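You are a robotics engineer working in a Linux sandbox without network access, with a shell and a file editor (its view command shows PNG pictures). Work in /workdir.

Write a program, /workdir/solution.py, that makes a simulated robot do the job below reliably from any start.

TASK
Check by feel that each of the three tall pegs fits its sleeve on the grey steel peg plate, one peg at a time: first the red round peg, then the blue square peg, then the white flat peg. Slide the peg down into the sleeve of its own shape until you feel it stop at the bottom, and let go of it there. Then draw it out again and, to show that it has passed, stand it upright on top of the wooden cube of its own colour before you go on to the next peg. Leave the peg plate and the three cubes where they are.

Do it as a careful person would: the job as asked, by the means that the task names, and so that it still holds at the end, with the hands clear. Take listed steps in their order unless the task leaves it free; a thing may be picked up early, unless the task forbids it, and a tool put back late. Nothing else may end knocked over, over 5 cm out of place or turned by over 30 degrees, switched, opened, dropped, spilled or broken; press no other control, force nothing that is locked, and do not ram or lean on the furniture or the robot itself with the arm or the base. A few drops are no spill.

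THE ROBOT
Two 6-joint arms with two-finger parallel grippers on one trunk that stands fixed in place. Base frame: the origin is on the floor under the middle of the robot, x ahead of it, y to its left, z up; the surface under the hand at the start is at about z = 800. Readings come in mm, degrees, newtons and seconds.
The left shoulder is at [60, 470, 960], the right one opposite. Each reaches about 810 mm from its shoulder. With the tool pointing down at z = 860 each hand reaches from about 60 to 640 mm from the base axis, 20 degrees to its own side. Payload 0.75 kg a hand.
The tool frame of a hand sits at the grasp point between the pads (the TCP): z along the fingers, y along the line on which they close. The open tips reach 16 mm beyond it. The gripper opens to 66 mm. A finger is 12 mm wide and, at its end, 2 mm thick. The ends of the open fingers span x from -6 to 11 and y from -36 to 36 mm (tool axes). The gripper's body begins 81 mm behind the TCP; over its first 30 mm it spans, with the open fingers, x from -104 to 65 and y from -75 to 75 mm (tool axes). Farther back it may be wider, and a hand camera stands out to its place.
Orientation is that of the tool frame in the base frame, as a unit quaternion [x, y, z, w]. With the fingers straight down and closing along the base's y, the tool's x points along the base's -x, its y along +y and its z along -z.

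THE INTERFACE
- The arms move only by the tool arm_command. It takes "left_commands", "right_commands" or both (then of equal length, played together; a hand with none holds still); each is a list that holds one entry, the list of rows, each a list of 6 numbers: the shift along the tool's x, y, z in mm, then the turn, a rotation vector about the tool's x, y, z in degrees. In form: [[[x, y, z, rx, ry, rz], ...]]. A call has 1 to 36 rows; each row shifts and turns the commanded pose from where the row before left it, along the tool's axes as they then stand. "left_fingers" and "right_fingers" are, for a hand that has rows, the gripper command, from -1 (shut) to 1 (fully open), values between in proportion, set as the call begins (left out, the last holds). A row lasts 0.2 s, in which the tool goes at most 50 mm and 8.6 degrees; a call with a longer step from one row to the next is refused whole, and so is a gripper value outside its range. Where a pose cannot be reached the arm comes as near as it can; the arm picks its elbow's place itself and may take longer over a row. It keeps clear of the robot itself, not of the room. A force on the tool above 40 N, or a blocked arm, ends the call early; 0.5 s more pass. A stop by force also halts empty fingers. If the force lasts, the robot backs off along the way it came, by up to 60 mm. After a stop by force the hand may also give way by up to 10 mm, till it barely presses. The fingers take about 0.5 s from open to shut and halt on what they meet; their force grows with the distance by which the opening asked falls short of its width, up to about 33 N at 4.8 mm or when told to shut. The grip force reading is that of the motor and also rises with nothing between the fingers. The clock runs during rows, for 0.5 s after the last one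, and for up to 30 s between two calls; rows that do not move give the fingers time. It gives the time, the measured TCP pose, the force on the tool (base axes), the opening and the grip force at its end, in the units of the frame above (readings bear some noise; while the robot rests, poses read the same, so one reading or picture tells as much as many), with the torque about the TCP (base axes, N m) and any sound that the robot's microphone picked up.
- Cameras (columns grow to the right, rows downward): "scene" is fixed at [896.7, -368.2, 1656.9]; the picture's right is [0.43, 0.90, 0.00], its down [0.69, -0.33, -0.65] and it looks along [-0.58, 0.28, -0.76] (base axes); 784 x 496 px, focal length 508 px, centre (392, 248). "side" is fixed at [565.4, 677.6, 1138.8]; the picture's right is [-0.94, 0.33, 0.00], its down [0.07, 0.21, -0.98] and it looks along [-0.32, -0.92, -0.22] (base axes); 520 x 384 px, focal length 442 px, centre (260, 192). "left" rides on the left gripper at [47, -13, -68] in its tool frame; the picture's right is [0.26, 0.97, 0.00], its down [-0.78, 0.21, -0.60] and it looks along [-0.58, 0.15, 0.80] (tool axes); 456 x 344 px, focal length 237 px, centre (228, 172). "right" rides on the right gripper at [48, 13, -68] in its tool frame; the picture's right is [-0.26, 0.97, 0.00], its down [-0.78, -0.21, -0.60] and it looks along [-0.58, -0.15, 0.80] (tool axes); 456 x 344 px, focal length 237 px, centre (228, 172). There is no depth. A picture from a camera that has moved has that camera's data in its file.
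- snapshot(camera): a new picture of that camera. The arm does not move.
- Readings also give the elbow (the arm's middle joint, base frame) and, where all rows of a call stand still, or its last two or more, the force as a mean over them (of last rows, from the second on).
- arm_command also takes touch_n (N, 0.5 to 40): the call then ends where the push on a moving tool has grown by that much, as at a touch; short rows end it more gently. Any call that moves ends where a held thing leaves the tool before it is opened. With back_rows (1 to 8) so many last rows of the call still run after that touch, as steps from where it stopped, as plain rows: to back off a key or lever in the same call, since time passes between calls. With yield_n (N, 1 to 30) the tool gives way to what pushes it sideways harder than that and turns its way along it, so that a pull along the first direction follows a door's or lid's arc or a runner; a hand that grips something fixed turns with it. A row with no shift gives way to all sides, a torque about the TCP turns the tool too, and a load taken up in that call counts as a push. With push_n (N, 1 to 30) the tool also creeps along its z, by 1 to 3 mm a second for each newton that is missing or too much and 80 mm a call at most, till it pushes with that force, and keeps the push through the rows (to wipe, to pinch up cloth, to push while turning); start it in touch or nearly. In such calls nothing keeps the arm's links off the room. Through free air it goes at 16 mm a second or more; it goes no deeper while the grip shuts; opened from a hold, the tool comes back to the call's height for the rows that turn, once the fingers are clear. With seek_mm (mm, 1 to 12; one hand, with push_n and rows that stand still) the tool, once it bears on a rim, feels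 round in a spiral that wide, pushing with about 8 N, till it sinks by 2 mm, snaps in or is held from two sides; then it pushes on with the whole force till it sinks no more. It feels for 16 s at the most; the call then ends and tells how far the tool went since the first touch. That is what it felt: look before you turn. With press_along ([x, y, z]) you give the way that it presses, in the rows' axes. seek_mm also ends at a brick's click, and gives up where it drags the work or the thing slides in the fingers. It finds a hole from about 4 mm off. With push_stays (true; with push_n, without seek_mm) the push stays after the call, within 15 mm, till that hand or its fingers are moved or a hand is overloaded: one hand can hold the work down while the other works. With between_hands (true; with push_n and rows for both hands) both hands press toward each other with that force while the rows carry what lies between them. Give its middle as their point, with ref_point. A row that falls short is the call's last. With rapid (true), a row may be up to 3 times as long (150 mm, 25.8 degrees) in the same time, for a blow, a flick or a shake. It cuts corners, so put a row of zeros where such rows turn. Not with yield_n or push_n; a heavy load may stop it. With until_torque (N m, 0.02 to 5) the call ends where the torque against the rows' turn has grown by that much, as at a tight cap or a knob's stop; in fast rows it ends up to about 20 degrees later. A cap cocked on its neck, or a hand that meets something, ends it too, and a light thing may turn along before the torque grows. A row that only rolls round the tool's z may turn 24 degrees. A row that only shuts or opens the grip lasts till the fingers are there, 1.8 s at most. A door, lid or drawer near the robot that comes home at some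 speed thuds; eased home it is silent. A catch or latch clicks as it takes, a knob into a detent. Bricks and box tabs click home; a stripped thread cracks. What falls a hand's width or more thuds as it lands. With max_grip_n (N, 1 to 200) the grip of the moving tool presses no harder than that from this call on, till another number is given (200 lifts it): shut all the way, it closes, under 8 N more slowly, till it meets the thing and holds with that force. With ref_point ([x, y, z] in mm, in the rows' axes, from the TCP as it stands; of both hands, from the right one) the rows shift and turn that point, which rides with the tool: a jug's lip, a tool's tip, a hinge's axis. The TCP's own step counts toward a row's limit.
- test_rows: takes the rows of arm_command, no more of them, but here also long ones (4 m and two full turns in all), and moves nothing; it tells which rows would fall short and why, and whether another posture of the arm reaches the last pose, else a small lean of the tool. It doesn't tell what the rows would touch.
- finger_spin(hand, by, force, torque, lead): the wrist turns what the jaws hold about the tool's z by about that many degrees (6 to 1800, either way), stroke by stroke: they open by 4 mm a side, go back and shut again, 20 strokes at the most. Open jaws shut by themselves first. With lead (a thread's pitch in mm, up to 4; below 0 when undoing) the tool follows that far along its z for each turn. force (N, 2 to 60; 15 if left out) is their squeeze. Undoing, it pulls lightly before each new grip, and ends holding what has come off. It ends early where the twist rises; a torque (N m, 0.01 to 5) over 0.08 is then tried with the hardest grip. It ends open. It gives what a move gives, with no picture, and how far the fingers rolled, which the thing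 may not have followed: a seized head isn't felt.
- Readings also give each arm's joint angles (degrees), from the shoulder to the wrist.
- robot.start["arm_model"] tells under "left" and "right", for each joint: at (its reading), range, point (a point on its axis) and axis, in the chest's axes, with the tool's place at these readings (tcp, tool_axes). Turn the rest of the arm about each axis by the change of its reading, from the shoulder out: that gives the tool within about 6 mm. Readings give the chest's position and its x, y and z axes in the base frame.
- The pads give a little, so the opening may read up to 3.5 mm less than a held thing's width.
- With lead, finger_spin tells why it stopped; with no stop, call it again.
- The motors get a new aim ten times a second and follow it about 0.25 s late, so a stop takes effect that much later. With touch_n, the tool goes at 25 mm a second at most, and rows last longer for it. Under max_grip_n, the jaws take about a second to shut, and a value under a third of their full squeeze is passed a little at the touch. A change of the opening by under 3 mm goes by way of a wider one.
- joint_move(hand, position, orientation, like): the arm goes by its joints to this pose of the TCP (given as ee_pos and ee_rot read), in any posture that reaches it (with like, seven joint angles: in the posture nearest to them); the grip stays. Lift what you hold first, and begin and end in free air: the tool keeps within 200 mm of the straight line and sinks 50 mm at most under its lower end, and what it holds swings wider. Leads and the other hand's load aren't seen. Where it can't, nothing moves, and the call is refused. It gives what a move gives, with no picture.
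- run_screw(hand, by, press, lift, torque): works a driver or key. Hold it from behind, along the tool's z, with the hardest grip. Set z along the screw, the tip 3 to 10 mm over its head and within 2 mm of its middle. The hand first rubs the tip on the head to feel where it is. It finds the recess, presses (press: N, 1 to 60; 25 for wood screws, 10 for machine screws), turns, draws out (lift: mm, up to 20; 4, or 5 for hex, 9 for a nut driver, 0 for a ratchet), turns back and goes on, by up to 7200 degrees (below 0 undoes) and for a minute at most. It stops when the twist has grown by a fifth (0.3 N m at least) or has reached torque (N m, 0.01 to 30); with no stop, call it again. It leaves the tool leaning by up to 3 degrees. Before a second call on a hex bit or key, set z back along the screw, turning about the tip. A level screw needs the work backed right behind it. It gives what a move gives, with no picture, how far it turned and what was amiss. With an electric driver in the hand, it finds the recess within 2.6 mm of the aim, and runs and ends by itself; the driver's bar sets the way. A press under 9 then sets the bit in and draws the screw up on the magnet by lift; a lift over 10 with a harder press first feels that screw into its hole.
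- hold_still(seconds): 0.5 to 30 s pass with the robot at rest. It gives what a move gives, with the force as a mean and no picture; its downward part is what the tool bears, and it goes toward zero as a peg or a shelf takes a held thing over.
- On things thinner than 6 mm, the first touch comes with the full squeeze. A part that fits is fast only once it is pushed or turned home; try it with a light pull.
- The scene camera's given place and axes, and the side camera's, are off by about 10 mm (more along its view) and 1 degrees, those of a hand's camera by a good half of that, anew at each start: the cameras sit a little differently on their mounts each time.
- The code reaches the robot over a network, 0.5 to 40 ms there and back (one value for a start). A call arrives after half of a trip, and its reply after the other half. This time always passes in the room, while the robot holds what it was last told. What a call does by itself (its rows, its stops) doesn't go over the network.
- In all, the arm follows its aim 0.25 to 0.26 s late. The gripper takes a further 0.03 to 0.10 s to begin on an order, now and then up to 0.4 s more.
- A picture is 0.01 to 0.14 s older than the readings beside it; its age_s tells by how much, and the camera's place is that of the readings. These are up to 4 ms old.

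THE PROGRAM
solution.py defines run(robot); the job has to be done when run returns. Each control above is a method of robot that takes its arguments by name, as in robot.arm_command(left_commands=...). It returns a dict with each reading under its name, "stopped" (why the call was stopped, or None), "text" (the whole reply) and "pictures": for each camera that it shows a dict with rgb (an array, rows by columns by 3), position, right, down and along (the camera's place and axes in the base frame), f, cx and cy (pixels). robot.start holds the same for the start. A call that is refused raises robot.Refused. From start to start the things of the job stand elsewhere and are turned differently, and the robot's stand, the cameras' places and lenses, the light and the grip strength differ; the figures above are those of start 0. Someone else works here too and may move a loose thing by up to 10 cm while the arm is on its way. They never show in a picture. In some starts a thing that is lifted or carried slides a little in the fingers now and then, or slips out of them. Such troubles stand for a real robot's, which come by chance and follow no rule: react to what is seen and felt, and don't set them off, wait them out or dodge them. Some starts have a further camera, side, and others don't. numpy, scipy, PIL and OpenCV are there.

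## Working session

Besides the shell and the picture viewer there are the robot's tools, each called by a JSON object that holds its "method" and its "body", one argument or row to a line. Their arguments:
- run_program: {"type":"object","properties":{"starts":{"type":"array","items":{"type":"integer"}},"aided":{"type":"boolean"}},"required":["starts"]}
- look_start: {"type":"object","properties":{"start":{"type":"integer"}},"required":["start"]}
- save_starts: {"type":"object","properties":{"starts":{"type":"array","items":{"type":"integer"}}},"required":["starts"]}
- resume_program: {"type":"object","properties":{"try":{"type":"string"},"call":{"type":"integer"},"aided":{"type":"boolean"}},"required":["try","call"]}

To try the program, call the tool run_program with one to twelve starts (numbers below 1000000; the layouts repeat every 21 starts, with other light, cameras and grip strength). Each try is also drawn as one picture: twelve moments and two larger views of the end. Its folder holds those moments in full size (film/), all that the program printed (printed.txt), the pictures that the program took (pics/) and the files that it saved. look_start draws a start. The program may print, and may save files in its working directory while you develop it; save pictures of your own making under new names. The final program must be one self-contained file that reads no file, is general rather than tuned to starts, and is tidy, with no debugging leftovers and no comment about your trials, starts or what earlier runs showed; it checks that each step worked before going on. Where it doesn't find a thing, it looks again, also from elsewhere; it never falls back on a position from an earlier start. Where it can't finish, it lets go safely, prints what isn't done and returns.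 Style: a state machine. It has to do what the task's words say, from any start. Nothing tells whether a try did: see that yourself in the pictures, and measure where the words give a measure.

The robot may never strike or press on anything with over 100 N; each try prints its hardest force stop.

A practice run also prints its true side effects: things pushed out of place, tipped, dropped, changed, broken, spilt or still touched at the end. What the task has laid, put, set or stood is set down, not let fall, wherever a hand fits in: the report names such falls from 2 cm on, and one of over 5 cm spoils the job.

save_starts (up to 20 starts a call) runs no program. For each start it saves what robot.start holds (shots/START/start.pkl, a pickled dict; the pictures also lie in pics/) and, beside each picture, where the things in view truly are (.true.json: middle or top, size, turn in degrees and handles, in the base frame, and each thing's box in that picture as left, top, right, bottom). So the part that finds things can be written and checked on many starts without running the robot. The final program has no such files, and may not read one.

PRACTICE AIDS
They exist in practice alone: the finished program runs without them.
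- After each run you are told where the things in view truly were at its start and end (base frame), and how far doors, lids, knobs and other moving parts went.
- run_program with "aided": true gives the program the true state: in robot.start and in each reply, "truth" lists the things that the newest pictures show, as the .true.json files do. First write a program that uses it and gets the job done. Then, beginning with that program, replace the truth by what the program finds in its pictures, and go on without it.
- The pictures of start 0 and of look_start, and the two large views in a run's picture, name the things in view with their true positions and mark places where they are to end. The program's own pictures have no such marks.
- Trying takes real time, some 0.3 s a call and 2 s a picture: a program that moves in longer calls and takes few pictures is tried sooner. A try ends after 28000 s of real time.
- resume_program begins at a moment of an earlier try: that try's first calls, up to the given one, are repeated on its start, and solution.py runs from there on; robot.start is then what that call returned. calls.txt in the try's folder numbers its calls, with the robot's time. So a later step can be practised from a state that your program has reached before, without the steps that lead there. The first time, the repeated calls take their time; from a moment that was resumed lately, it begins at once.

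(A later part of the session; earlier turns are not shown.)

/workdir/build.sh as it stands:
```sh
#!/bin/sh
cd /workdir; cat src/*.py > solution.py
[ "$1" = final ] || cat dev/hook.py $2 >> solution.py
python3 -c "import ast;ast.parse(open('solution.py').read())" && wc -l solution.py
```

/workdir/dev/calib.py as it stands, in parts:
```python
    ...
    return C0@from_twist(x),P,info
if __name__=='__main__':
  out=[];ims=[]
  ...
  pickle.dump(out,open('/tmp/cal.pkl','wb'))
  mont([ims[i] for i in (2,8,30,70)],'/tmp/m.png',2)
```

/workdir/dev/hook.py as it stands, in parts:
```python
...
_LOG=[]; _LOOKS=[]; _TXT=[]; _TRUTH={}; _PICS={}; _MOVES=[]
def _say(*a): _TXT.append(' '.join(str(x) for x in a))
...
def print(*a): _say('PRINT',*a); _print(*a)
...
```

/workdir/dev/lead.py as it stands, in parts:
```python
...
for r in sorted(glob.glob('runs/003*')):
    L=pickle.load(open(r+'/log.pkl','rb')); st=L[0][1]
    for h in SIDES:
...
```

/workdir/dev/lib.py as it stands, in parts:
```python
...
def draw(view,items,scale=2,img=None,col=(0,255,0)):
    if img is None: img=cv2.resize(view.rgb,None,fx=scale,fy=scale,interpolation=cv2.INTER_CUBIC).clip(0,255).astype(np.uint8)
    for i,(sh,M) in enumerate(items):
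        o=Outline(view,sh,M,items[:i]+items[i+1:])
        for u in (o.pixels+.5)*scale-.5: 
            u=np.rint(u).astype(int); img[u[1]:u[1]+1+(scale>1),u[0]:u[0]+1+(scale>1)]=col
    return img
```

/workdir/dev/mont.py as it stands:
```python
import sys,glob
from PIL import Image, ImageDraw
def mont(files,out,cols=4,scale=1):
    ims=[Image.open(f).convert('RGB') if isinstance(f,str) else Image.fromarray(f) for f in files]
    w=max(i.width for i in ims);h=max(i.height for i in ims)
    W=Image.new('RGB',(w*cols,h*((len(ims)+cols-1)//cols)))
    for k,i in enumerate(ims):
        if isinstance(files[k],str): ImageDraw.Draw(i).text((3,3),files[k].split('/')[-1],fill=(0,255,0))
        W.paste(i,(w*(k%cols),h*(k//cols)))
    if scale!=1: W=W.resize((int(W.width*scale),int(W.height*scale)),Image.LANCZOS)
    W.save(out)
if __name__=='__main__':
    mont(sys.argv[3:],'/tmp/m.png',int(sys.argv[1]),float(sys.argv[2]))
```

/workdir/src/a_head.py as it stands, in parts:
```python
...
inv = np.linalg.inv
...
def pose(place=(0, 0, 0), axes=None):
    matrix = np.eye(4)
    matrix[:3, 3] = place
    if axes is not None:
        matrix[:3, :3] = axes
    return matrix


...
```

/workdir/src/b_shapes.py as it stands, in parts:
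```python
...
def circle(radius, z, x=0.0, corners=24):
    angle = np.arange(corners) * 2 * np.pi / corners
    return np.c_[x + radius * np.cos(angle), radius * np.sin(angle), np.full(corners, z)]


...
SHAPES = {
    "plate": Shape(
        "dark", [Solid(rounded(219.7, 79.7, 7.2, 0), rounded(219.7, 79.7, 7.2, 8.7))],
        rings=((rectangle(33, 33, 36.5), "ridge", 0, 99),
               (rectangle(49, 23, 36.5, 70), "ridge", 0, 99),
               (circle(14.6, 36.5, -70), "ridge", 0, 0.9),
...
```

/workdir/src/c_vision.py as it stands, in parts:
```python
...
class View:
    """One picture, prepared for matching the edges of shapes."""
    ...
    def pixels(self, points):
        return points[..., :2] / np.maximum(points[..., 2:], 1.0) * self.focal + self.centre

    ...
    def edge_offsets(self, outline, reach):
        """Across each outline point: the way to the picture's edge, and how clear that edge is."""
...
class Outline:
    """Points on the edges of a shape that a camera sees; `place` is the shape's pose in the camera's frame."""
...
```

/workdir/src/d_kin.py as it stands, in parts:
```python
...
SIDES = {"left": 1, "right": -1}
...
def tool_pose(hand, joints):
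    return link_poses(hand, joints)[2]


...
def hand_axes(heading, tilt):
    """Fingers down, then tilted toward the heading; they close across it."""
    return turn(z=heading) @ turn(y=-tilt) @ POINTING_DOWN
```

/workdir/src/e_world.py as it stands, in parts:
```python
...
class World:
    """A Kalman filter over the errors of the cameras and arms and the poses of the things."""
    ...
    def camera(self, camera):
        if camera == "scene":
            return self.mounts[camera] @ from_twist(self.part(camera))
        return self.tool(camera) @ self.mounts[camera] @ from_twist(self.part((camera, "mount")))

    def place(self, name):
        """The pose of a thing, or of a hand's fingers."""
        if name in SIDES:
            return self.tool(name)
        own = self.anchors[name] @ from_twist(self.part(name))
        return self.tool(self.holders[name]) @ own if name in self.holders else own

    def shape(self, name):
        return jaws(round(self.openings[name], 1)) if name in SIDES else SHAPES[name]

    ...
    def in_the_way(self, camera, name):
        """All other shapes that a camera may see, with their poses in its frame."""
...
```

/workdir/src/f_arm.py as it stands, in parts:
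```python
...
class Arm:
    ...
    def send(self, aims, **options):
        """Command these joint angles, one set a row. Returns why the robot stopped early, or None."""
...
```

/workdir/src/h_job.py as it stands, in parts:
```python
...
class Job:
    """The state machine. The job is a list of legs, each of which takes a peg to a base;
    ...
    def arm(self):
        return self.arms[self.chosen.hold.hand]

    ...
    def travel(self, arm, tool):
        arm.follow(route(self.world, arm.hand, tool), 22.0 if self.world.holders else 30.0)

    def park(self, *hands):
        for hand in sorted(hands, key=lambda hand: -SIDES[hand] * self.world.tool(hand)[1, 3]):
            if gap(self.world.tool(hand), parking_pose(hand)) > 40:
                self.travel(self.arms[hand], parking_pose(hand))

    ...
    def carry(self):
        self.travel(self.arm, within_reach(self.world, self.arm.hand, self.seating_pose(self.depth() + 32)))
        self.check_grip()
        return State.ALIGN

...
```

```bash
cd /workdir && export OMP_NUM_THREADS=1 && cat > dev/tau.py <<'E'
import sys; sys.path.insert(0,'dev')
from lib import *
def jac(h,q):
    T=tool_pose(h,q); J=np.zeros((6,6))
    for j in range(6):
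        U=tool_pose(h,q+0.01*np.eye(6)[j]); J[:3,j]=(U[:3,3]-T[:3,3])/1000/np.radians(.01); J[3:,j]=Rotation.from_matrix(U[:3,:3]@T[:3,:3].T).as_rotvec()/np.radians(.01)
    return J
if __name__=='__main__':
  D=pickle.load(open(sys.argv[1]+'/log.pkl','rb'))
  for h in SIDES:
    X=[];Y=[]
    for m in D['moves']:
        if m['hand']!=h: continue
        r=D['log'][m['call']][2]; tau=-jac(h,m['q']).T@np.r_[r[h+'_force'],r[h+'_ft_torque']]
        X.append(m['aim']-m['q']);Y.append(tau)
        if int(sys.argv[2])<=m['call']<=int(sys.argv[3]): print(m['call'],'dq',(m['q']-m['q0'])[[0,1,2,4]],'daim',(m['aim']-m['a0'])[[0,1,2,4]],'lead',X[-1][[0,1,2,4]],'tau',tau[[0,1,2,4]])
    X=np.array(X);Y=np.array(Y)
    for j in range(6):
        p=np.polyfit(X[:,j],Y[:,j],1); print(h,j,'K,b',p,'corr %.2f'%np.corrcoef(X[:,j],Y[:,j])[0,1],'tau range',np.percentile(Y[:,j],[3,20,80,97]))
E
python3 dev/tau.py runs/004_start16 97 122
cat > dev/show.py <<'E'
import sys; sys.path.insert(0,'dev')
from lib import *
def world_of(v):
    w=World.__new__(World); vars(w).update(copy.deepcopy(v)); return w
if __name__=='__main__':
  D=pickle.load(open(sys.argv[1]+'/log.pkl','rb')); ims=[]
  for a in sys.argv[2:]:
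    k=int(a.rstrip('slr')); L=D['looks'][k]; w=world_of(L['after'])
    cams=[c for c in L['pics'] if (c[0]==a[-1] if a[-1] in 'slr' else c!='scene')]
    for c in cams:
        v=View(L['pics'][c]); back=inv(w.camera(c))
        im=draw(v,[(w.shape(n),back@w.place(n)) for n in (*w.anchors,*SIDES)],2 if c!='scene' else 1)
        cv2.putText(im,'%s %s'%(a,c),(5,20),0,0.6,(255,255,0),1); ims.append(im)
  mont(ims,'/tmp/m.png',2 if len(ims)<=4 else 3,1 if len(ims)<=4 else 0.7)
E
python3 dev/show.py runs/004_start16 5 8 13 20
```

```text
left 0 K,b [ 0.07 -0.03] corr 0.02 tau range [-0.45 -0.32  0.23  0.59]
left 1 K,b [2.6  1.42] corr 0.75 tau range [-4.35 -0.49  2.97  7.51]
left 2 K,b [4.09 0.35] corr 0.55 tau range [-6.23 -2.58  3.35  7.39]
left 3 K,b [0.15 0.04] corr 0.37 tau range [-0.19 -0.09  0.14  0.27]
left 4 K,b [1.02 0.48] corr 0.19 tau range [-4.13 -0.55  1.4   3.42]
left 5 K,b [-0.01  0.01] corr -0.08 tau range [-0.05 -0.02  0.04  0.06]
97 dq [  4.14  20.35 -39.49  20.17] daim [  4.46  22.31 -38.82  19.57] lead [ 0.05  0.58  0.12 -0.21] tau [0.17 2.42 1.93 0.29]
100 dq [ 0.1   0.86  2.16 -3.27] daim [ 0.17  1.03  1.88 -2.97] lead [ 0.12  0.75 -0.16  0.09] tau [0.19 2.71 2.12 0.31]
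103 dq [ 0.16  0.71  0.27 -0.78] daim [-0.01  0.29  0.88 -1.18] lead [-0.06  0.33  0.45 -0.3 ] tau [0.24 2.74 2.07 0.27]
106 dq [-0.18 -0.01  0.27 -0.39] daim [-0.23 -2.14  0.69 -0.55] lead [-0.11 -1.8   0.87 -0.46] tau [-0.05 -0.51  1.98  1.91]
109 dq [ 0.1  -0.15  0.52 -0.2 ] daim [ 0.32 -0.49  0.42 -0.13] lead [ 0.11 -2.14  0.77 -0.39] tau [ 1.09 -0.06  4.54  3.76]
110 dq [-0.   -0.13  0.37 -0.6 ] daim [-0.26  0.03  0.56 -0.87] lead [-0.15 -1.99  0.96 -0.66] tau [0.28 0.51 5.05 3.9 ]
111 dq [ 0.02  0.02  1.54 -1.34] daim [-0.    2.43  0.34 -0.49] lead [-0.17  0.43 -0.25  0.18] tau [-0.46  2.88  2.76  0.81]
112 dq [-0.04  0.44 -1.26  0.79] daim [-0.    0.14 -0.79  0.12] lead [-0.13  0.12  0.23 -0.49] tau [-0.17 -2.69 -6.06 -3.75]
113 dq [ 0.    0.03  1.91 -1.82] daim [-0.01  0.15  1.46 -1.12] lead [-0.15  0.25 -0.22  0.21] tau [-0.58  1.72  2.69  1.28]
114 dq [-0.03  0.03 -0.47  0.19] daim [-0.02  0.15 -0.81  0.13] lead [-0.14  0.36 -0.56  0.15] tau [-0.62 -1.51 -4.45 -3.14]
115 dq [-0.01  0.2   1.01 -1.18] daim [ 0.01  0.17  1.43 -1.1 ] lead [-0.11  0.33 -0.14  0.24] tau [-0.16 -2.12 -5.72 -3.58]
116 dq [ 0.02  0.18 -0.58  0.29] daim [ 0.03  0.17 -0.84  0.15] lead [-0.1   0.31 -0.4   0.1 ] tau [-0.11  0.23 -1.14 -1.36]
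117 dq [-0.04 -0.05  0.95 -0.82] daim [ 0.    0.18  1.41 -1.09] lead [-0.06  0.54  0.06 -0.18] tau [-0.34  1.34 -0.02 -0.72]
118 dq [ 0.06  0.12 -0.13 -0.54] daim [ 0.21  0.18 -0.86 -0.46] lead [ 0.09  0.59 -0.66 -0.1 ] tau [ 0.82 -1.43 -4.99 -3.81]
119 dq [-0.02  0.28 -0.42  0.13] daim [-0.02  0.19  0.26 -0.45] lead [ 0.1   0.5   0.01 -0.68] tau [ 0.77  3.99  2.24 -0.28]
122 dq [-0.42 -4.61 -3.97  8.6 ] daim [-0.48 -5.58 -4.28  8.62] lead [-0.09 -1.99 -0.09 -0.21] tau [-0.13 -3.41 -1.74  0.38]
right 0 K,b [ 0.59 -0.04] corr 0.25 tau range [-0.86 -0.48  0.31  0.9 ]
right 1 K,b [1.05 0.51] corr 0.45 tau range [-3.54 -1.57  2.55  4.61]
right 2 K,b [4.27 1.  ] corr 0.55 tau range [-6.04 -4.01  3.23  5.82]
right 3 K,b [0.02 0.02] corr 0.03 tau range [-0.22 -0.16  0.15  0.39]
right 4 K,b [ 0.23 -0.16] corr 0.03 tau range [-4.32 -3.03  1.74  4.31]
right 5 K,b [ 0.02 -0.01] corr 0.13 tau range [-0.09 -0.04  0.02  0.07]
```

View /tmp/m.png

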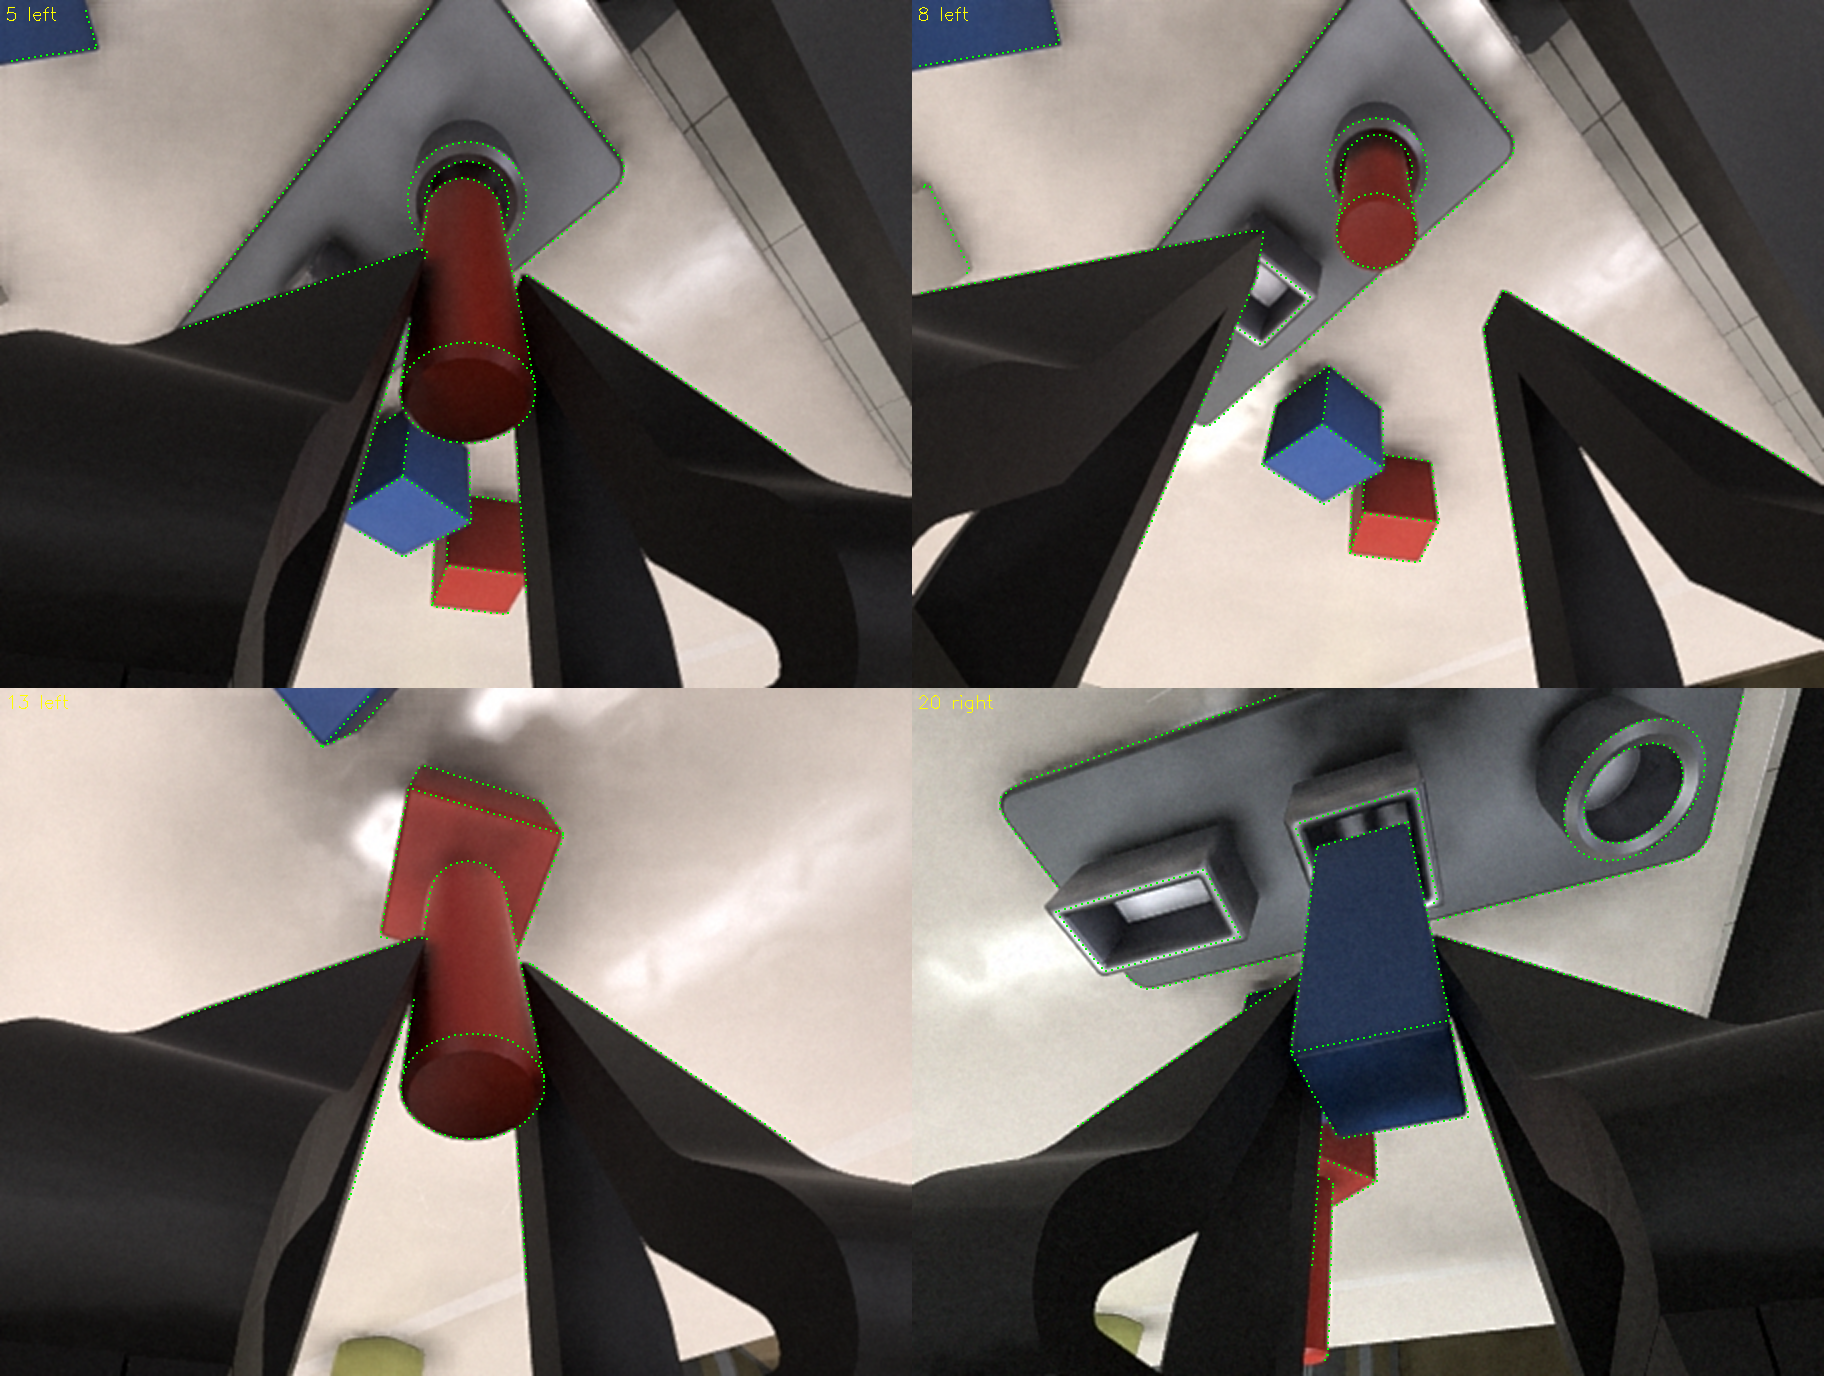

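```bash
cd /workdir && cat > dev/x_joint.py <<'E'
def _run(robot):
    job=Job(robot); arm=job.arms['left']; h='left'
    job.park('right')
    job.travel(arm,pose((340,60,930),hand_axes(-55,7)))
    base=arm.aim.copy(); out=[]
    arm.send([base]*5)
    for j,st in ((1,0.4),(2,0.2),(4,0.15),(0,0.08),(3,0.1)):
        q0=arm.joints; r0=np.array(_LOG[-1][2]['left_joint angles'])
        for k in [*range(1,6),*range(4,-9,-1),*range(-7,1)]:
            a=base+np.eye(6)[j]*k*st
            arm.send([a]*3); r=_LOG[-1][2]
            _say(j,'%5.2f'%(k*st),np.array2string(arm.joints-q0,precision=2,floatmode='fixed',sign=' '),np.array2string((np.array(r['left_joint angles'])-r0)[[0,1,3,4,5,6]],sign=' ',floatmode='fixed'),r['left_ee_pos'],r['left_force'],r['left_ft_torque'])
E
./build.sh dev dev/x_joint.py
```

```text
1455 solution.py
```

{"method": "run_program", "body": {
  "starts": [16],
  "aided": true
}}

```text
start 16: the program ran to its end; ended at 156 s after 133 calls; force stops 0; side effects: none; picture: runs/005_start16/film.png
truly, at the start (base frame, mm): red round peg middle [340.0, 205.0, 837.0], turned 87.0 degrees; round sleeve top [260.0, 2.0, 813.0], turned 0.0 degrees; red wooden block middle [401.0, 157.0, 822.0], turned 33.0 degrees; blue square peg middle [314.0, -119.0, 837.0], turned 40.0 degrees; square sleeve top [330.0, 2.0, 813.0], turned 0.0 degrees; blue wooden block middle [381.0, 85.0, 822.0], turned -3.0 degrees; white flat peg middle [424.0, -112.0, 837.0], turned -139.0 degrees; flat sleeve top [400.0, 2.0, 813.0], turned 0.0 degrees; white wooden block middle [537.0, -138.0, 822.0], turned 29.0 degrees; peg plate middle [330.0, 2.0, 819.0], turned 0.0 degrees
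truly, at the end (base frame, mm): red round peg middle [340.0, 205.0, 837.0], turned 87.0 degrees; round sleeve top [260.0, 2.0, 813.0], turned 0.0 degrees; red wooden block middle [401.0, 157.0, 822.0], turned 33.0 degrees; blue square peg middle [314.0, -119.0, 837.0], turned 40.0 degrees; square sleeve top [330.0, 2.0, 813.0], turned 0.0 degrees; blue wooden block middle [381.0, 85.0, 822.0], turned -3.0 degrees; white flat peg middle [424.0, -112.0, 837.0], turned -139.0 degrees; flat sleeve top [400.0, 2.0, 813.0], turned 0.0 degrees; white wooden block middle [537.0, -138.0, 822.0], turned 29.0 degrees; peg plate middle [330.0, 2.0, 819.0], turned 0.0 degrees; upper clamp knob middle [289.0, -695.0, 1109.0], turned to 0.0 degrees (shut 0.0, open 180.0)
truly, parts that move: upper clamp knob turns from 0 (shut) to 180 (open) degrees: 0 at the start, 0 to 0 on the way, 0 at the end
```

```bash
cd /workdir && cat runs/005_start16/trace.txt | cut -c1-170 | head -110
```

```text
     1 r to [ 340. -340. 1070.] err [-2.6 -2.4  1.9] [-0.61 -1.2   0.87  0.62 -0.55 -0.37] F [10.8, 6.8, 6.6] w 66.0
     2 l to [340.  60. 930.] err [ 1.4 -0.4 -1.3] [-0.04  0.51 -0.6   0.38  0.44 -0.02] F [2.4, -1.7, 6.0] w 66.0
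1  0.40 [-0.05  0.13  0.28  0.07 -0.50 -0.07] [ 0.0  0.2  0.2  0.0 -0.5  0.0] [341.2, 59.4, 925.8] [0.9, -2.6, 6.7] [0.28, 0.23, 0.05]
1  0.80 [-0.01  0.48  0.38 -0.00 -0.61 -0.01] [ 0.0  0.6  0.2  0.0 -0.5  0.0] [341.1, 59.8, 922.2] [1.8, -2.5, 5.6] [0.11, 0.1, -0.02]
1  1.20 [-0.06  0.81  0.35  0.04 -0.49 -0.08] [ 0.0  0.9  0.2  0.0 -0.5  0.0] [340.6, 60.0, 919.5] [2.0, -1.7, 4.8] [0.01, 0.09, -0.01]
1  1.60 [-0.04  1.29  0.66  0.07 -0.61  0.03] [ 0.0  1.3  0.5  0.0 -0.5  0.0] [340.0, 61.4, 913.7] [-3.2, 5.4, 1.5] [-0.3, -0.15, -0.03]
1  2.00 [-0.04  1.77  0.61 -0.07 -0.33  0.18] [ 0.0  1.8  0.5  0.0 -0.3  0.0] [339.0, 62.1, 909.7] [-3.7, 8.1, 0.4] [-0.29, -0.15, -0.06]
1  1.60 [-0.05  1.80  0.54 -0.01 -0.13  0.14] [ 0.0  1.8  0.5  0.0 -0.2  0.0] [338.8, 62.4, 909.8] [-4.7, 8.3, -0.5] [-0.32, -0.13, -0.01]
1  1.20 [-0.05  1.81  0.51  0.10 -0.06  0.01] [ 0.0  1.8  0.5 -0.1 -0.1  0.0] [339.1, 62.7, 909.8] [0.2, 0.4, -0.9] [0.01, 0.16, 0.02]
1  0.80 [-0.05  1.86  0.41 -0.07  0.04  0.17] [ 0.0  1.8  0.5  0.1 -0.1 -0.1] [338.7, 62.3, 909.9] [0.5, -0.6, -2.7] [0.08, -0.07, 0.02]
1  0.40 [-0.06  1.77  0.53  0.16 -0.14 -0.07] [ 0.0  1.8  0.5 -0.1 -0.1  0.0] [339.3, 62.6, 910.1] [5.9, -6.4, -2.2] [0.14, 0.17, 0.0]
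1  0.00 [-0.05  1.70  0.60  0.06 -0.45 -0.04] [ 0.0  1.7  0.5  0.0 -0.4  0.0] [339.5, 61.8, 910.4] [12.0, -17.7, -1.2] [0.4, 0.11, -0.02]
1 -0.40 [-0.03  1.57  0.71 -0.00 -0.33  0.01] [ 0.0  1.7  0.5  0.0 -0.2  0.0] [339.0, 62.5, 910.9] [2.2, -3.1, -7.7] [-0.26, -0.28, -0.03]
1 -0.80 [-0.06  1.07  0.56  0.00 -0.19  0.29] [ 0.0  1.1  0.5  0.0 -0.2 -0.3] [339.2, 61.8, 916.0] [6.9, -10.0, -3.9] [0.14, -0.03, -0.01]
1 -1.20 [-0.06  0.73  0.64 -0.10 -0.24  0.33] [ 0.0  0.8  0.5  0.1 -0.1 -0.3] [339.0, 61.6, 918.5] [2.7, -4.1, -7.5] [-0.26, -0.27, -0.02]
1 -1.60 [-0.05  0.15  0.63 -0.08 -0.43  0.33] [ 0.0  0.2  0.5  0.2 -0.3 -0.3] [339.7, 60.8, 923.6] [10.2, -14.8, -0.6] [0.37, 0.1, -0.04]
1 -2.00 [-0.06 -0.11  0.63  0.04 -0.36  0.18] [ 0.0 -0.1  0.5 -0.1 -0.3 -0.1] [339.9, 61.0, 925.9] [8.3, -11.7, -2.0] [0.0, 0.12, 0.0]
1 -2.40 [-0.06 -0.56  0.70  0.00 -0.39  0.19] [ 0.0 -0.5  0.5  0.0 -0.3 -0.1] [339.8, 60.9, 929.4] [9.9, -14.2, -1.3] [0.36, 0.1, -0.06]
1 -2.80 [-0.05 -0.75  0.51 -0.05 -0.17  0.23] [ 0.0 -0.8  0.5  0.0 -0.2 -0.1] [339.9, 60.7, 932.0] [4.7, -6.5, -6.4] [-0.23, -0.32, -0.07]
1 -3.20 [-0.06 -1.54  0.72 -0.08 -0.52  0.27] [ 0.0 -1.5  0.6  0.1 -0.4 -0.1] [340.0, 60.1, 937.8] [12.0, -16.7, 1.3] [0.38, 0.16, -0.02]
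1 -2.80 [-0.08 -1.53  0.76  0.09 -0.37  0.10] [ 0.0 -1.5  0.6 -0.1 -0.3 -0.1] [339.9, 60.9, 937.4] [1.3, -1.5, -4.7] [-0.37, -0.15, 0.0]
1 -2.40 [-0.11 -1.55  0.80  0.15 -0.48  0.05] [ 0.0 -1.5  0.6 -0.1 -0.4 -0.1] [340.0, 60.7, 937.5] [5.1, -6.4, 1.3] [0.28, 0.27, 0.02]
1 -2.00 [-0.11 -1.57  0.74 -0.12 -0.41  0.09] [ 0.0 -1.5  0.6  0.1 -0.4 -0.1] [339.3, 60.2, 937.9] [-2.7, 2.9, -1.9] [-0.04, -0.13, 0.01]
1 -1.60 [-0.11 -1.58  0.73 -0.12 -0.39  0.09] [ 0.1 -1.5  0.6  0.1 -0.3 -0.1] [339.3, 60.2, 938.0] [-7.1, 11.0, -2.8] [-0.29, -0.12, -0.04]
1 -1.20 [-0.12 -1.54  0.75 -0.12 -0.45  0.08] [ 0.1 -1.5  0.6  0.1 -0.4 -0.1] [339.3, 60.1, 937.6] [-2.5, 4.2, 1.5] [-0.36, -0.15, 0.0]
1 -0.80 [-0.12 -1.36  0.78 -0.07 -0.50  0.06] [ 0.1 -1.3  0.7  0.1 -0.4 -0.1] [339.4, 60.2, 935.9] [-1.3, 2.2, 2.8] [0.23, 0.25, 0.06]
1 -0.40 [-0.12 -0.83  0.85 -0.09 -0.59  0.06] [ 0.1 -0.8  0.7  0.1 -0.4 -0.1] [339.2, 60.4, 931.0] [-4.0, 5.3, 1.4] [-0.27, -0.18, 0.0]
1  0.00 [-0.13 -0.71  0.79 -0.03 -0.50  0.03] [ 0.1 -0.7  0.7  0.1 -0.5 -0.1] [339.2, 60.5, 930.2] [1.9, -2.5, 6.9] [0.29, 0.25, 0.0]
2  0.20 [ 0.01  0.24  0.12 -0.07  0.00  0.03] [ 0.0  0.3  0.0  0.0  0.1  0.0] [338.7, 61.0, 927.5] [-0.9, 1.6, 2.8] [-0.17, -0.12, -0.01]
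2  0.40 [-0.03  0.32  0.08 -0.01  0.10 -0.03] [ 0.0  0.4  0.1  0.0  0.1  0.0] [338.4, 61.1, 926.9] [0.2, 0.6, 3.8] [0.01, 0.03, -0.04]
2  0.60 [-0.03  0.55  0.05 -0.03  0.43 -0.07] [ 0.0  0.5  0.2  0.0  0.3  0.0] [337.8, 62.0, 925.0] [-2.1, 4.7, 1.7] [-0.34, -0.18, -0.03]
2  0.80 [-0.01  0.52  0.20 -0.04  0.30  0.10] [ 0.0  0.6  0.2  0.0  0.3  0.0] [337.7, 62.3, 924.5] [-0.1, 1.9, 3.7] [-0.03, 0.0, -0.01]
2  1.00 [ 0.00  0.54  0.68 -0.10  0.16  0.14] [ 0.0  0.6  0.6  0.0  0.2  0.0] [336.6, 63.8, 921.8] [1.3, -0.2, 3.0] [-0.07, 0.0, -0.02]
2  0.80 [-0.01  0.54  0.72 -0.10  0.13  0.13] [ 0.0  0.6  0.6  0.0  0.2  0.0] [336.5, 63.8, 921.6] [-4.1, 7.2, 0.1] [-0.34, -0.14, -0.02]
2  0.60 [ 0.00  0.55  0.70 -0.10  0.13  0.14] [ 0.0  0.6  0.6  0.0  0.2  0.0] [336.6, 63.8, 921.6] [-5.0, 6.7, 0.3] [-0.1, 0.08, 0.0]
2  0.40 [ 0.01  0.56  0.61 -0.11  0.21  0.14] [ 0.0  0.6  0.5  0.0  0.3  0.0] [336.7, 63.7, 922.0] [-9.4, 15.1, -3.2] [-0.35, -0.17, 0.03]
2  0.20 [-0.03  0.59  0.52  0.07  0.23  0.05] [ 0.0  0.7  0.5 -0.1  0.3  0.1] [337.1, 63.5, 922.2] [-6.2, 11.4, -1.9] [0.07, 0.16, 0.01]
2  0.00 [-0.02  0.63  0.26  0.01  0.29  0.07] [ 0.0  0.7  0.3 -0.1  0.3  0.1] [337.6, 62.6, 923.2] [-8.8, 14.5, -3.7] [-0.27, -0.08, -0.02]
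2 -0.20 [-0.01  0.62  0.26  0.07  0.21  0.06] [ 0.0  0.7  0.2 -0.2  0.3  0.1] [338.0, 62.5, 923.4] [-8.1, 12.7, -3.2] [-0.09, 0.06, -0.01]
2 -0.40 [-0.06  0.64 -0.35  0.15  0.43 -0.11] [ 0.0  0.7 -0.4 -0.2  0.5  0.2] [339.1, 60.6, 926.4] [-9.8, 15.7, -3.7] [-0.34, -0.15, 0.05]
2 -0.60 [-0.05  0.71 -0.57 -0.13  0.57 -0.01] [ 0.0  0.7 -0.4  0.1  0.4  0.1] [338.7, 59.7, 926.9] [-6.9, 12.0, -0.7] [0.3, 0.06, 0.02]
2 -0.80 [-0.03  0.60 -0.77 -0.05  0.27 -0.01] [ 0.0  0.7 -0.9  0.0  0.4  0.1] [340.2, 58.2, 929.1] [-9.9, 15.5, -3.1] [-0.24, -0.09, 0.03]
2 -1.00 [-0.07  0.65 -0.95  0.12  0.35 -0.10] [ 0.0  0.7 -1.0 -0.1  0.5  0.1] [340.7, 57.9, 929.6] [-7.1, 12.6, -1.9] [0.24, 0.25, 0.0]
2 -1.20 [-0.06  0.73 -1.25  0.06  0.43 -0.07] [ 0.0  0.8 -1.2 -0.1  0.5  0.1] [341.3, 56.9, 930.6] [-10.5, 14.6, -2.8] [-0.23, -0.06, 0.01]
2 -1.40 [-0.05  0.75 -1.36  0.11  0.41  0.02] [ 0.0  0.8 -1.4 -0.2  0.5  0.2] [341.8, 56.6, 931.0] [-9.3, 14.7, -2.5] [-0.05, 0.06, 0.0]
2 -1.60 [-0.06  0.79 -1.49  0.12  0.50  0.01] [ 0.1  0.8 -1.4 -0.2  0.5  0.2] [341.9, 56.3, 931.3] [-8.1, 12.0, -3.5] [-0.33, -0.1, 0.02]
2 -1.40 [-0.06  0.81 -1.51  0.12  0.51  0.01] [ 0.1  0.8 -1.4 -0.2  0.5  0.2] [341.9, 56.2, 931.3] [-0.5, 2.3, 1.9] [0.21, 0.26, 0.0]
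2 -1.20 [-0.05  0.77 -1.45  0.12  0.23  0.02] [ 0.1  0.8 -1.4 -0.2  0.3  0.2] [342.4, 55.7, 931.4] [5.2, -8.0, 5.0] [0.26, 0.29, 0.02]
2 -1.00 [-0.06  0.76 -1.16  0.13 -0.05  0.00] [ 0.1  0.8 -1.2 -0.2  0.0  0.2] [342.1, 56.0, 930.0] [4.6, -6.7, 4.1] [0.28, 0.31, 0.0]
2 -0.80 [-0.10  0.77 -1.14  0.23  0.23 -0.07] [ 0.1  0.8 -1.2 -0.2  0.3  0.2] [341.5, 56.9, 929.7] [-1.0, 2.1, 0.6] [-0.35, -0.11, 0.0]
2 -0.60 [-0.08  0.70 -0.89  0.17  0.14 -0.03] [ 0.1  0.8 -1.0 -0.2  0.3  0.2] [341.0, 57.6, 928.9] [4.8, -6.6, 4.5] [0.14, 0.19, 0.0]
2 -0.40 [-0.08  0.76 -0.52  0.16 -0.02 -0.03] [ 0.1  0.8 -0.6 -0.2  0.1  0.2] [340.3, 58.6, 926.5] [5.1, -8.3, 5.0] [0.32, 0.28, 0.04]
2 -0.20 [-0.08  0.85 -0.63  0.14  0.51 -0.02] [ 0.1  0.8 -0.5 -0.2  0.4  0.2] [339.5, 59.7, 926.1] [-3.2, 4.9, 0.2] [-0.14, -0.03, 0.01]
2  0.00 [-0.07  0.82 -0.53  0.14  0.43 -0.02] [ 0.1  0.8 -0.5 -0.2  0.4  0.2] [339.4, 59.9, 925.8] [4.1, -6.9, 5.0] [0.27, 0.3, 0.03]
4  0.15 [ 0.01 -0.00  0.12 -0.00 -0.12  0.01] [ 0.0  0.0  0.1  0.0  0.0  0.0] [339.4, 60.1, 925.2] [2.3, -4.8, 4.4] [0.12, 0.14, 0.03]
4  0.30 [ 0.02 -0.03  0.22 -0.00 -0.20  0.02] [ 0.0  0.0  0.1  0.0 -0.1  0.0] [339.3, 60.3, 924.9] [4.5, -6.2, 4.0] [0.23, 0.25, 0.06]
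4  0.45 [ 0.05 -0.02  0.20 -0.35  0.17  0.17] [-0.1  0.1  0.2  0.3  0.2 -0.2] [338.0, 60.8, 924.8] [-0.3, -0.9, 1.8] [-0.16, -0.19, -0.05]
4  0.60 [ 0.06 -0.04  0.30 -0.35  0.09  0.17] [-0.1  0.1  0.2  0.3  0.2 -0.2] [337.9, 61.0, 924.5] [4.2, -5.5, 4.4] [0.11, 0.22, 0.03]
4  0.75 [ 0.01  0.04  0.19 -0.30  0.53  0.11] [-0.1  0.1  0.2  0.3  0.5 -0.2] [337.1, 61.7, 924.2] [-0.8, 1.1, -0.2] [-0.31, -0.2, 0.01]
4  0.60 [ 0.02  0.03  0.23 -0.30  0.50  0.11] [-0.1  0.1  0.2  0.3  0.5 -0.2] [337.1, 61.8, 924.1] [-1.5, 2.0, 1.1] [-0.09, 0.06, 0.0]
4  0.45 [ 0.03  0.05  0.22 -0.30  0.49  0.12] [-0.1  0.1  0.2  0.3  0.5 -0.2] [337.2, 61.8, 924.0] [-0.3, 0.7, 1.2] [-0.06, 0.05, 0.03]
4  0.30 [ 0.08 -0.03  0.39 -0.30  0.14  0.17] [-0.1  0.1  0.3  0.3  0.3 -0.2] [337.8, 61.7, 923.9] [3.3, -4.5, 2.9] [0.28, 0.32, 0.02]
4  0.15 [ 0.04 -0.01  0.37 -0.19  0.20  0.10] [-0.1  0.1  0.3  0.3  0.3 -0.2] [337.8, 61.8, 923.8] [2.3, -3.3, 2.6] [0.24, 0.32, 0.02]
4  0.00 [ 0.08  0.02  0.36 -0.24  0.03  0.16] [-0.1  0.1  0.3  0.2  0.1 -0.2] [338.3, 61.4, 923.7] [-0.4, 0.4, 1.6] [0.2, 0.23, 0.02]
4 -0.15 [ 0.09  0.02  0.32 -0.24  0.07  0.17] [-0.1  0.1  0.3  0.2  0.1 -0.2] [338.4, 61.4, 923.9] [-5.9, 8.7, -1.1] [-0.01, 0.03, -0.01]
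4 -0.30 [ 0.05  0.05  0.27 -0.12 -0.11  0.09] [-0.1  0.1  0.3  0.1 -0.1 -0.2] [338.9, 60.7, 924.0] [-1.6, 2.5, 1.7] [0.29, 0.33, 0.01]
4 -0.45 [ 0.05  0.07  0.23 -0.06 -0.20  0.06] [-0.1  0.1  0.2  0.1 -0.2 -0.2] [339.3, 60.4, 924.0] [-2.1, 3.0, 1.4] [0.24, 0.28, 0.04]
4 -0.60 [ 0.07  0.14  0.15 -0.01 -0.29  0.07] [-0.1  0.1  0.2  0.0 -0.3 -0.2] [340.0, 60.1, 923.9] [-2.4, 3.3, 0.1] [0.04, 0.13, -0.04]
4 -0.75 [ 0.09  0.15  0.12 -0.23 -0.38  0.16] [-0.1  0.1  0.2  0.2 -0.5 -0.2] [339.8, 59.4, 924.0] [-2.9, 4.5, 1.1] [0.25, 0.29, 0.05]
4 -0.90 [ 0.08  0.10  0.22 -0.17 -0.52  0.13] [-0.1  0.1  0.2  0.2 -0.5 -0.2] [339.9, 59.4, 924.0] [-2.2, 3.8, 1.5] [0.23, 0.29, 0.02]
4 -1.05 [ 0.06  0.10  0.28 -0.03 -1.31  0.07] [-0.1  0.1  0.2  0.0 -1.2 -0.1] [341.5, 57.6, 923.9] [5.2, -6.8, 3.4] [0.26, 0.32, 0.0]
4 -1.20 [ 0.05  0.10  0.31 -0.03 -1.33  0.06] [-0.1  0.1  0.3  0.0 -1.3 -0.1] [341.4, 57.6, 923.8] [1.1, -0.8, 0.8] [-0.03, 0.11, -0.01]
4 -1.05 [ 0.04  0.09  0.34 -0.03 -1.36  0.05] [-0.1  0.1  0.3  0.0 -1.3 -0.1] [341.3, 57.6, 923.7] [1.6, -0.2, 0.3] [-0.03, 0.09, -0.02]
4 -0.90 [ 0.02  0.10  0.34  0.09 -1.31 -0.02] [-0.1  0.1  0.3  0.0 -1.2 -0.1] [341.3, 57.8, 923.6] [2.3, -1.7, -0.6] [-0.33, -0.09, 0.0]
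4 -0.75 [ 0.00  0.07  0.42  0.09 -1.35 -0.04] [-0.1  0.1  0.3  0.0 -1.2 -0.1] [341.1, 57.9, 923.5] [3.7, -4.0, 2.8] [-0.02, 0.07, 0.01]
4 -0.60 [ 0.01  0.05  0.52  0.03 -1.33 -0.01] [-0.1  0.1  0.4  0.0 -1.2 -0.1] [340.7, 58.3, 923.1] [6.6, -9.2, 2.5] [-0.02, 0.12, 0.03]
4 -0.45 [-0.00  0.07  0.57 -0.16 -0.60  0.04] [-0.1  0.1  0.5  0.2 -0.5 -0.2] [338.5, 60.2, 922.3] [-1.1, 1.1, 0.5] [0.01, 0.17, 0.03]
4 -0.30 [ 0.05  0.08  0.58 -0.28 -0.67  0.14] [-0.1  0.1  0.5  0.2 -0.6 -0.2] [338.7, 60.1, 922.2] [3.0, -3.2, 2.7] [0.25, 0.29, 0.05]
4 -0.15 [ 0.04  0.08  0.60 -0.23 -0.53  0.10] [-0.1  0.1  0.5  0.2 -0.4 -0.2] [338.4, 60.6, 922.1] [-3.5, 5.9, -2.6] [-0.38, -0.12, 0.02]
4  0.00 [ 0.04  0.08  0.60 -0.23 -0.53  0.10] [-0.1  0.2  0.5  0.2 -0.4 -0.2] [338.4, 60.6, 922.1] [0.1, 1.1, -0.1] [-0.2, -0.01, 0.05]
0  0.08 [ 0.02 -0.05  0.08 -0.00 -0.03  0.02] [ 0.0  0.0  0.0  0.0  0.0  0.0] [338.4, 60.9, 922.1] [1.6, -4.0, 2.3] [0.08, 0.16, 0.01]
0  0.16 [ 0.05  0.01  0.01 -0.06  0.08  0.07] [ 0.0  0.0  0.0  0.0  0.0  0.0] [338.4, 61.0, 921.9] [1.0, -3.6, 1.9] [0.03, 0.12, 0.03]
0  0.24 [ 0.10  0.03  0.00 -0.07  0.07  0.13] [-0.1  0.0  0.0  0.0  0.0 -0.1] [338.8, 61.2, 921.8] [-3.8, 3.4, -0.8] [-0.19, -0.07, 0.06]
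0  0.32 [ 0.16  0.01 -0.04  0.09  0.08  0.13] [-0.2  0.0  0.0  0.0  0.0 -0.2] [339.7, 61.6, 922.2] [-3.6, 2.3, -1.3] [-0.2, -0.07, 0.05]
0  0.40 [ 0.28 -0.00 -0.00  0.08  0.31  0.10] [-0.2  0.0  0.0 -0.1  0.3  0.0] [340.0, 63.0, 922.0] [-7.7, 9.9, -2.9] [-0.34, -0.16, -0.01]
0  0.32 [ 0.29  0.00 -0.03  0.08  0.34  0.11] [-0.3  0.0  0.0 -0.1  0.3  0.0] [340.1, 63.0, 922.1] [-3.3, 4.4, -1.1] [-0.24, -0.04, 0.0]
0  0.24 [ 0.32  0.01 -0.04  0.07  0.34  0.14] [-0.3  0.0  0.0 -0.1  0.3  0.0] [340.3, 63.1, 922.1] [0.9, -1.7, 0.9] [0.29, 0.27, 0.02]
0  0.16 [ 0.25 -0.01  0.03  0.25  0.25  0.02] [-0.2  0.0  0.0 -0.1  0.3  0.0] [340.3, 63.1, 922.0] [1.3, -0.3, 1.9] [0.2, 0.28, 0.03]
0  0.08 [ 0.25  0.00 -0.00  0.25  0.26  0.01] [-0.2  0.0  0.0 -0.1  0.3  0.0] [340.3, 63.0, 922.0] [1.6, -1.1, 1.5] [0.2, 0.27, -0.03]
0  0.00 [ 0.09  0.02 -0.05  0.27  0.30 -0.31] [-0.1  0.0  0.0 -0.2  0.3  0.3] [339.3, 62.2, 922.1] [1.2, 1.1, 1.0] [0.17, 0.26, 0.0]
0 -0.08 [ 0.07  0.05 -0.09 -0.02  0.29  0.07] [-0.1  0.0  0.0  0.1  0.2 -0.1] [338.5, 61.4, 922.0] [2.7, -1.1, 2.5] [0.26, 0.26, -0.01]
0 -0.16 [ 0.03  0.04 -0.06 -0.01  0.28  0.04] [ 0.0  0.0  0.0  0.0  0.2  0.0] [338.2, 61.3, 922.0] [0.7, 0.4, 2.1] [0.19, 0.26, 0.0]
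0 -0.24 [-0.06  0.04 -0.06 -0.00  0.28 -0.06] [ 0.1  0.0  0.0  0.0  0.2  0.1] [337.6, 60.9, 922.0] [1.1, -0.1, 1.6] [0.17, 0.25, 0.01]
0 -0.32 [-0.12  0.09 -0.13  0.00  0.29 -0.12] [ 0.2  0.0  0.0  0.0  0.2  0.2] [337.3, 60.4, 921.9] [0.3, 0.8, 1.2] [0.18, 0.26, -0.03]
0 -0.40 [-0.24  0.06 -0.08  0.17  0.23 -0.04] [ 0.2  0.0  0.0  0.0  0.1  0.1] [336.9, 60.1, 921.9] [0.3, -0.4, 1.1] [0.23, 0.3, 0.04]
0 -0.48 [-0.45  0.09 -0.14  0.19  0.27 -0.16] [ 0.4  0.0  0.0 -0.1  0.1  0.1] [335.5, 59.0, 922.0] [0.5, 0.6, 1.3] [0.2, 0.27, 0.03]
0 -0.56 [-0.51  0.09 -0.15  0.20  0.27 -0.22] [ 0.5  0.0  0.0 -0.1  0.1  0.1] [335.1, 58.7, 922.0] [0.0, 0.9, 2.1] [0.21, 0.23, 0.0]
0 -0.64 [-0.68  0.09 -0.10  0.21  0.22 -0.23] [ 0.7  0.0  0.0 -0.1  0.1  0.2] [333.9, 58.0, 921.8] [-0.1, 1.8, 0.7] [0.17, 0.23, 0.01]
0 -0.56 [-0.67 -0.02  0.10  0.16 -0.01 -0.21] [ 0.7  0.0  0.0 -0.1  0.1  0.2] [333.8, 58.0, 921.8] [-0.2, 2.2, -0.9] [-0.09, 0.08, 0.01]
0 -0.48 [-0.68 -0.01  0.07  0.16 -0.00 -0.21] [ 0.7  0.0  0.0 -0.1  0.1  0.2] [333.8, 57.9, 921.8] [-0.5, 1.1, 0.7] [-0.09, 0.06, 0.03]
0 -0.40 [-0.67  0.01  0.06  0.16 -0.01 -0.20] [ 0.7  0.0  0.0 -0.1  0.0  0.2] [333.9, 57.9, 921.7] [5.1, -8.6, 4.0] [0.31, 0.24, 0.05]
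0 -0.32 [-0.61 -0.01  0.14  0.14 -0.06 -0.04] [ 0.7  0.0  0.0 -0.1  0.0  0.1] [334.2, 58.3, 921.5] [3.8, -6.8, 0.9] [0.08, 0.08, 0.05]
0 -0.24 [-0.43  0.09 -0.01  0.17  0.13  0.12] [ 0.5  0.0  0.1 -0.1  0.0 -0.1] [335.5, 59.2, 921.3] [4.9, -9.1, 2.4] [0.19, 0.16, 0.06]
0 -0.16 [-0.31  0.03  0.06  0.16  0.13  0.25] [ 0.3  0.0  0.1 -0.1  0.0 -0.2] [336.2, 60.0, 921.5] [-1.1, 0.8, -2.0] [-0.16, -0.09, 0.01]
0 -0.08 [-0.14  0.01  0.15  0.05 -0.00  0.20] [ 0.2  0.0  0.1  0.1  0.0 -0.2] [337.1, 60.6, 921.2] [1.9, -2.7, 1.1] [0.29, 0.05, -0.06]
0  0.00 [-0.13  0.02  0.13  0.04  0.00  0.21] [ 0.1  0.0  0.1  0.1  0.0 -0.2] [337.2, 60.6, 921.2] [0.2, -2.5, 1.7] [0.23, 0.06, -0.04]
3  0.10 [ 0.05 -0.02  0.03 -0.01 -0.01  0.05] [ 0.0  0.0  0.0  0.0  0.0  0.0] [337.5, 60.9, 921.2] [-0.5, -0.2, -0.1] [0.04, -0.12, -0.07]
3  0.20 [ 0.07  0.03 -0.06 -0.01  0.04  0.08] [ 0.0  0.0  0.0 -0.1  0.0  0.0] [337.8, 60.8, 921.3] [-0.1, 1.4, -0.6] [-0.18, 0.0, 0.0]
3  0.30 [ 0.08  0.04 -0.08 -0.01  0.04  0.09] [ 0.0  0.0  0.0 -0.1  0.0  0.0] [337.9, 60.8, 921.3] [0.2, -0.3, 0.5] [0.04, 0.14, 0.06]
3  0.40 [ 0.14  0.00 -0.04 -0.02  0.04  0.15] [-0.1  0.0  0.0 -0.1  0.0 -0.1] [338.2, 61.2, 921.4] [0.1, -1.3, 0.5] [0.05, 0.15, 0.04]
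```

```bash
cd /workdir && export OMP_NUM_THREADS=1 && grep -n "look#\|PRINT\|plan " runs/004_start16/trace.txt | cut -c1-40 | tail -32 | tr '\n' ' ' && cat > dev/zoom.py <<'E'
import sys; sys.path.insert(0,'dev')
from show import *
D=pickle.load(open(sys.argv[1]+'/log.pkl','rb')); ims=[]
for a in sys.argv[2:]:
    k,*n=a.split(':'); L=D['looks'][int(k.rstrip('slr'))]; w=world_of(L['after']); n=n[0].replace('_',' ') if n else L['wanted'][-1]
    c=[c for c in L['pics'] if (c[0]==k[-1] if k[-1] in 'slr' else c!='scene')][0]
    v=View(L['pics'][c]); M=inv(w.camera(c))@w.place(n)
    u=v.pixels(carry(M,SHAPES[n].solids[0].corners)); mid=(u.max(0)+u.min(0))/2; s=460/(np.ptp(u,axis=0).max()*1.15+10)
    A=np.array([[s,0,230-s*mid[0]],[0,s,230-s*mid[1]]]); im=cv2.warpAffine(v.rgb,A,(460,460),flags=cv2.INTER_CUBIC).clip(0,255)
    im=np.uint8(255*(im/255)**(0.65 if 'white' not in n else 1))
    o=Outline(v,SHAPES[n],M,w.in_the_way(c,n))
    if len(o):
      off,cl=v.edge_offsets(o,2)
      for p,a_,b in zip(o.pixels,off,cl): cv2.circle(im,tuple(np.int32(np.rint(A@[*p,1]))),1,(0,255,0) if b>.5 and abs(a_)<1 else (255,255,0) if b>.5 else (255,0,255),-1)
    cv2.putText(im,a,(5,20),0,0.6,(255,255,0),1); ims.append(im)
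mont(ims,'/tmp/m.png',4)
E
python3 dev/zoom.py runs/004_start16 2 3 13 15 17 18 26 28 30 31 38 39
```

```text
103:   look#19 1s  plate [-7.1 -1.5  0.1 105:   look#20 1s  plate [-7.1 -1.3  0.1 107:   look#21 1s  plate [-7.1 -1.3  0.1 123:   look#22 1s  plate [-7.1 -2.6  0.1 124:PRINT The blue peg went down to the  127:   plan left tilt 7 w 25 base blue c 130:   look#23 1s  plate [-7.1 -2.1  0.1 132:   look#24 1s  plate [-7.1 -1.9  0.1 140:   look#25 1s  plate [-7.1 -1.9  0.1 142:   look#26 1s  plate [-7.1 -1.9  0.1 144:   look#27 1s  plate [-7.2 -1.9  0.1 152:   look#28 1s  plate [-6.8 -2.3  0.1 153:PRINT The blue peg stands on the blu 156:   plan right tilt 15 w 41 base plat 159:   look#29 1s  plate [-6.8 -2.3  0.1 161:   look#30 1s  plate [-6.8 -2.2  0.1 169:   look#31 1s  plate [-6.8 -2.1  0.1 171:   look#32 1s  plate [-6.7 -2.1  0.1 173:   look#33 1s  plate [-6.7 -2.   0.1 175:   look#34 1s  plate [-6.6 -2.   0.1 192:   look#35 1s  plate [-7.6 -2.3  0.1 193:PRINT The white peg went down to the 195:   plan right tilt 23 w 41 base whit 198:   look#36 1s  plate [-7.5 -2.1  0.1 200:   look#37 1s  plate [-7.5 -2.1  0.1 208:   look#38 0s  plate [-7.4 -2.1  0.1 210:   look#39 1s  plate [-7.4 -2.1  0.1 212:   look#40 0s  plate [-7.4 -2.1  0.1 214:   look#41 0s  plate [-7.4 -2.1  0.1 223:   look#42 0s  plate [-7.4 -2.1  0.1 224:PRINT The white peg stands on the wh 228:   look#43 1s  plate [-7.3 -2.   0.1 
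```

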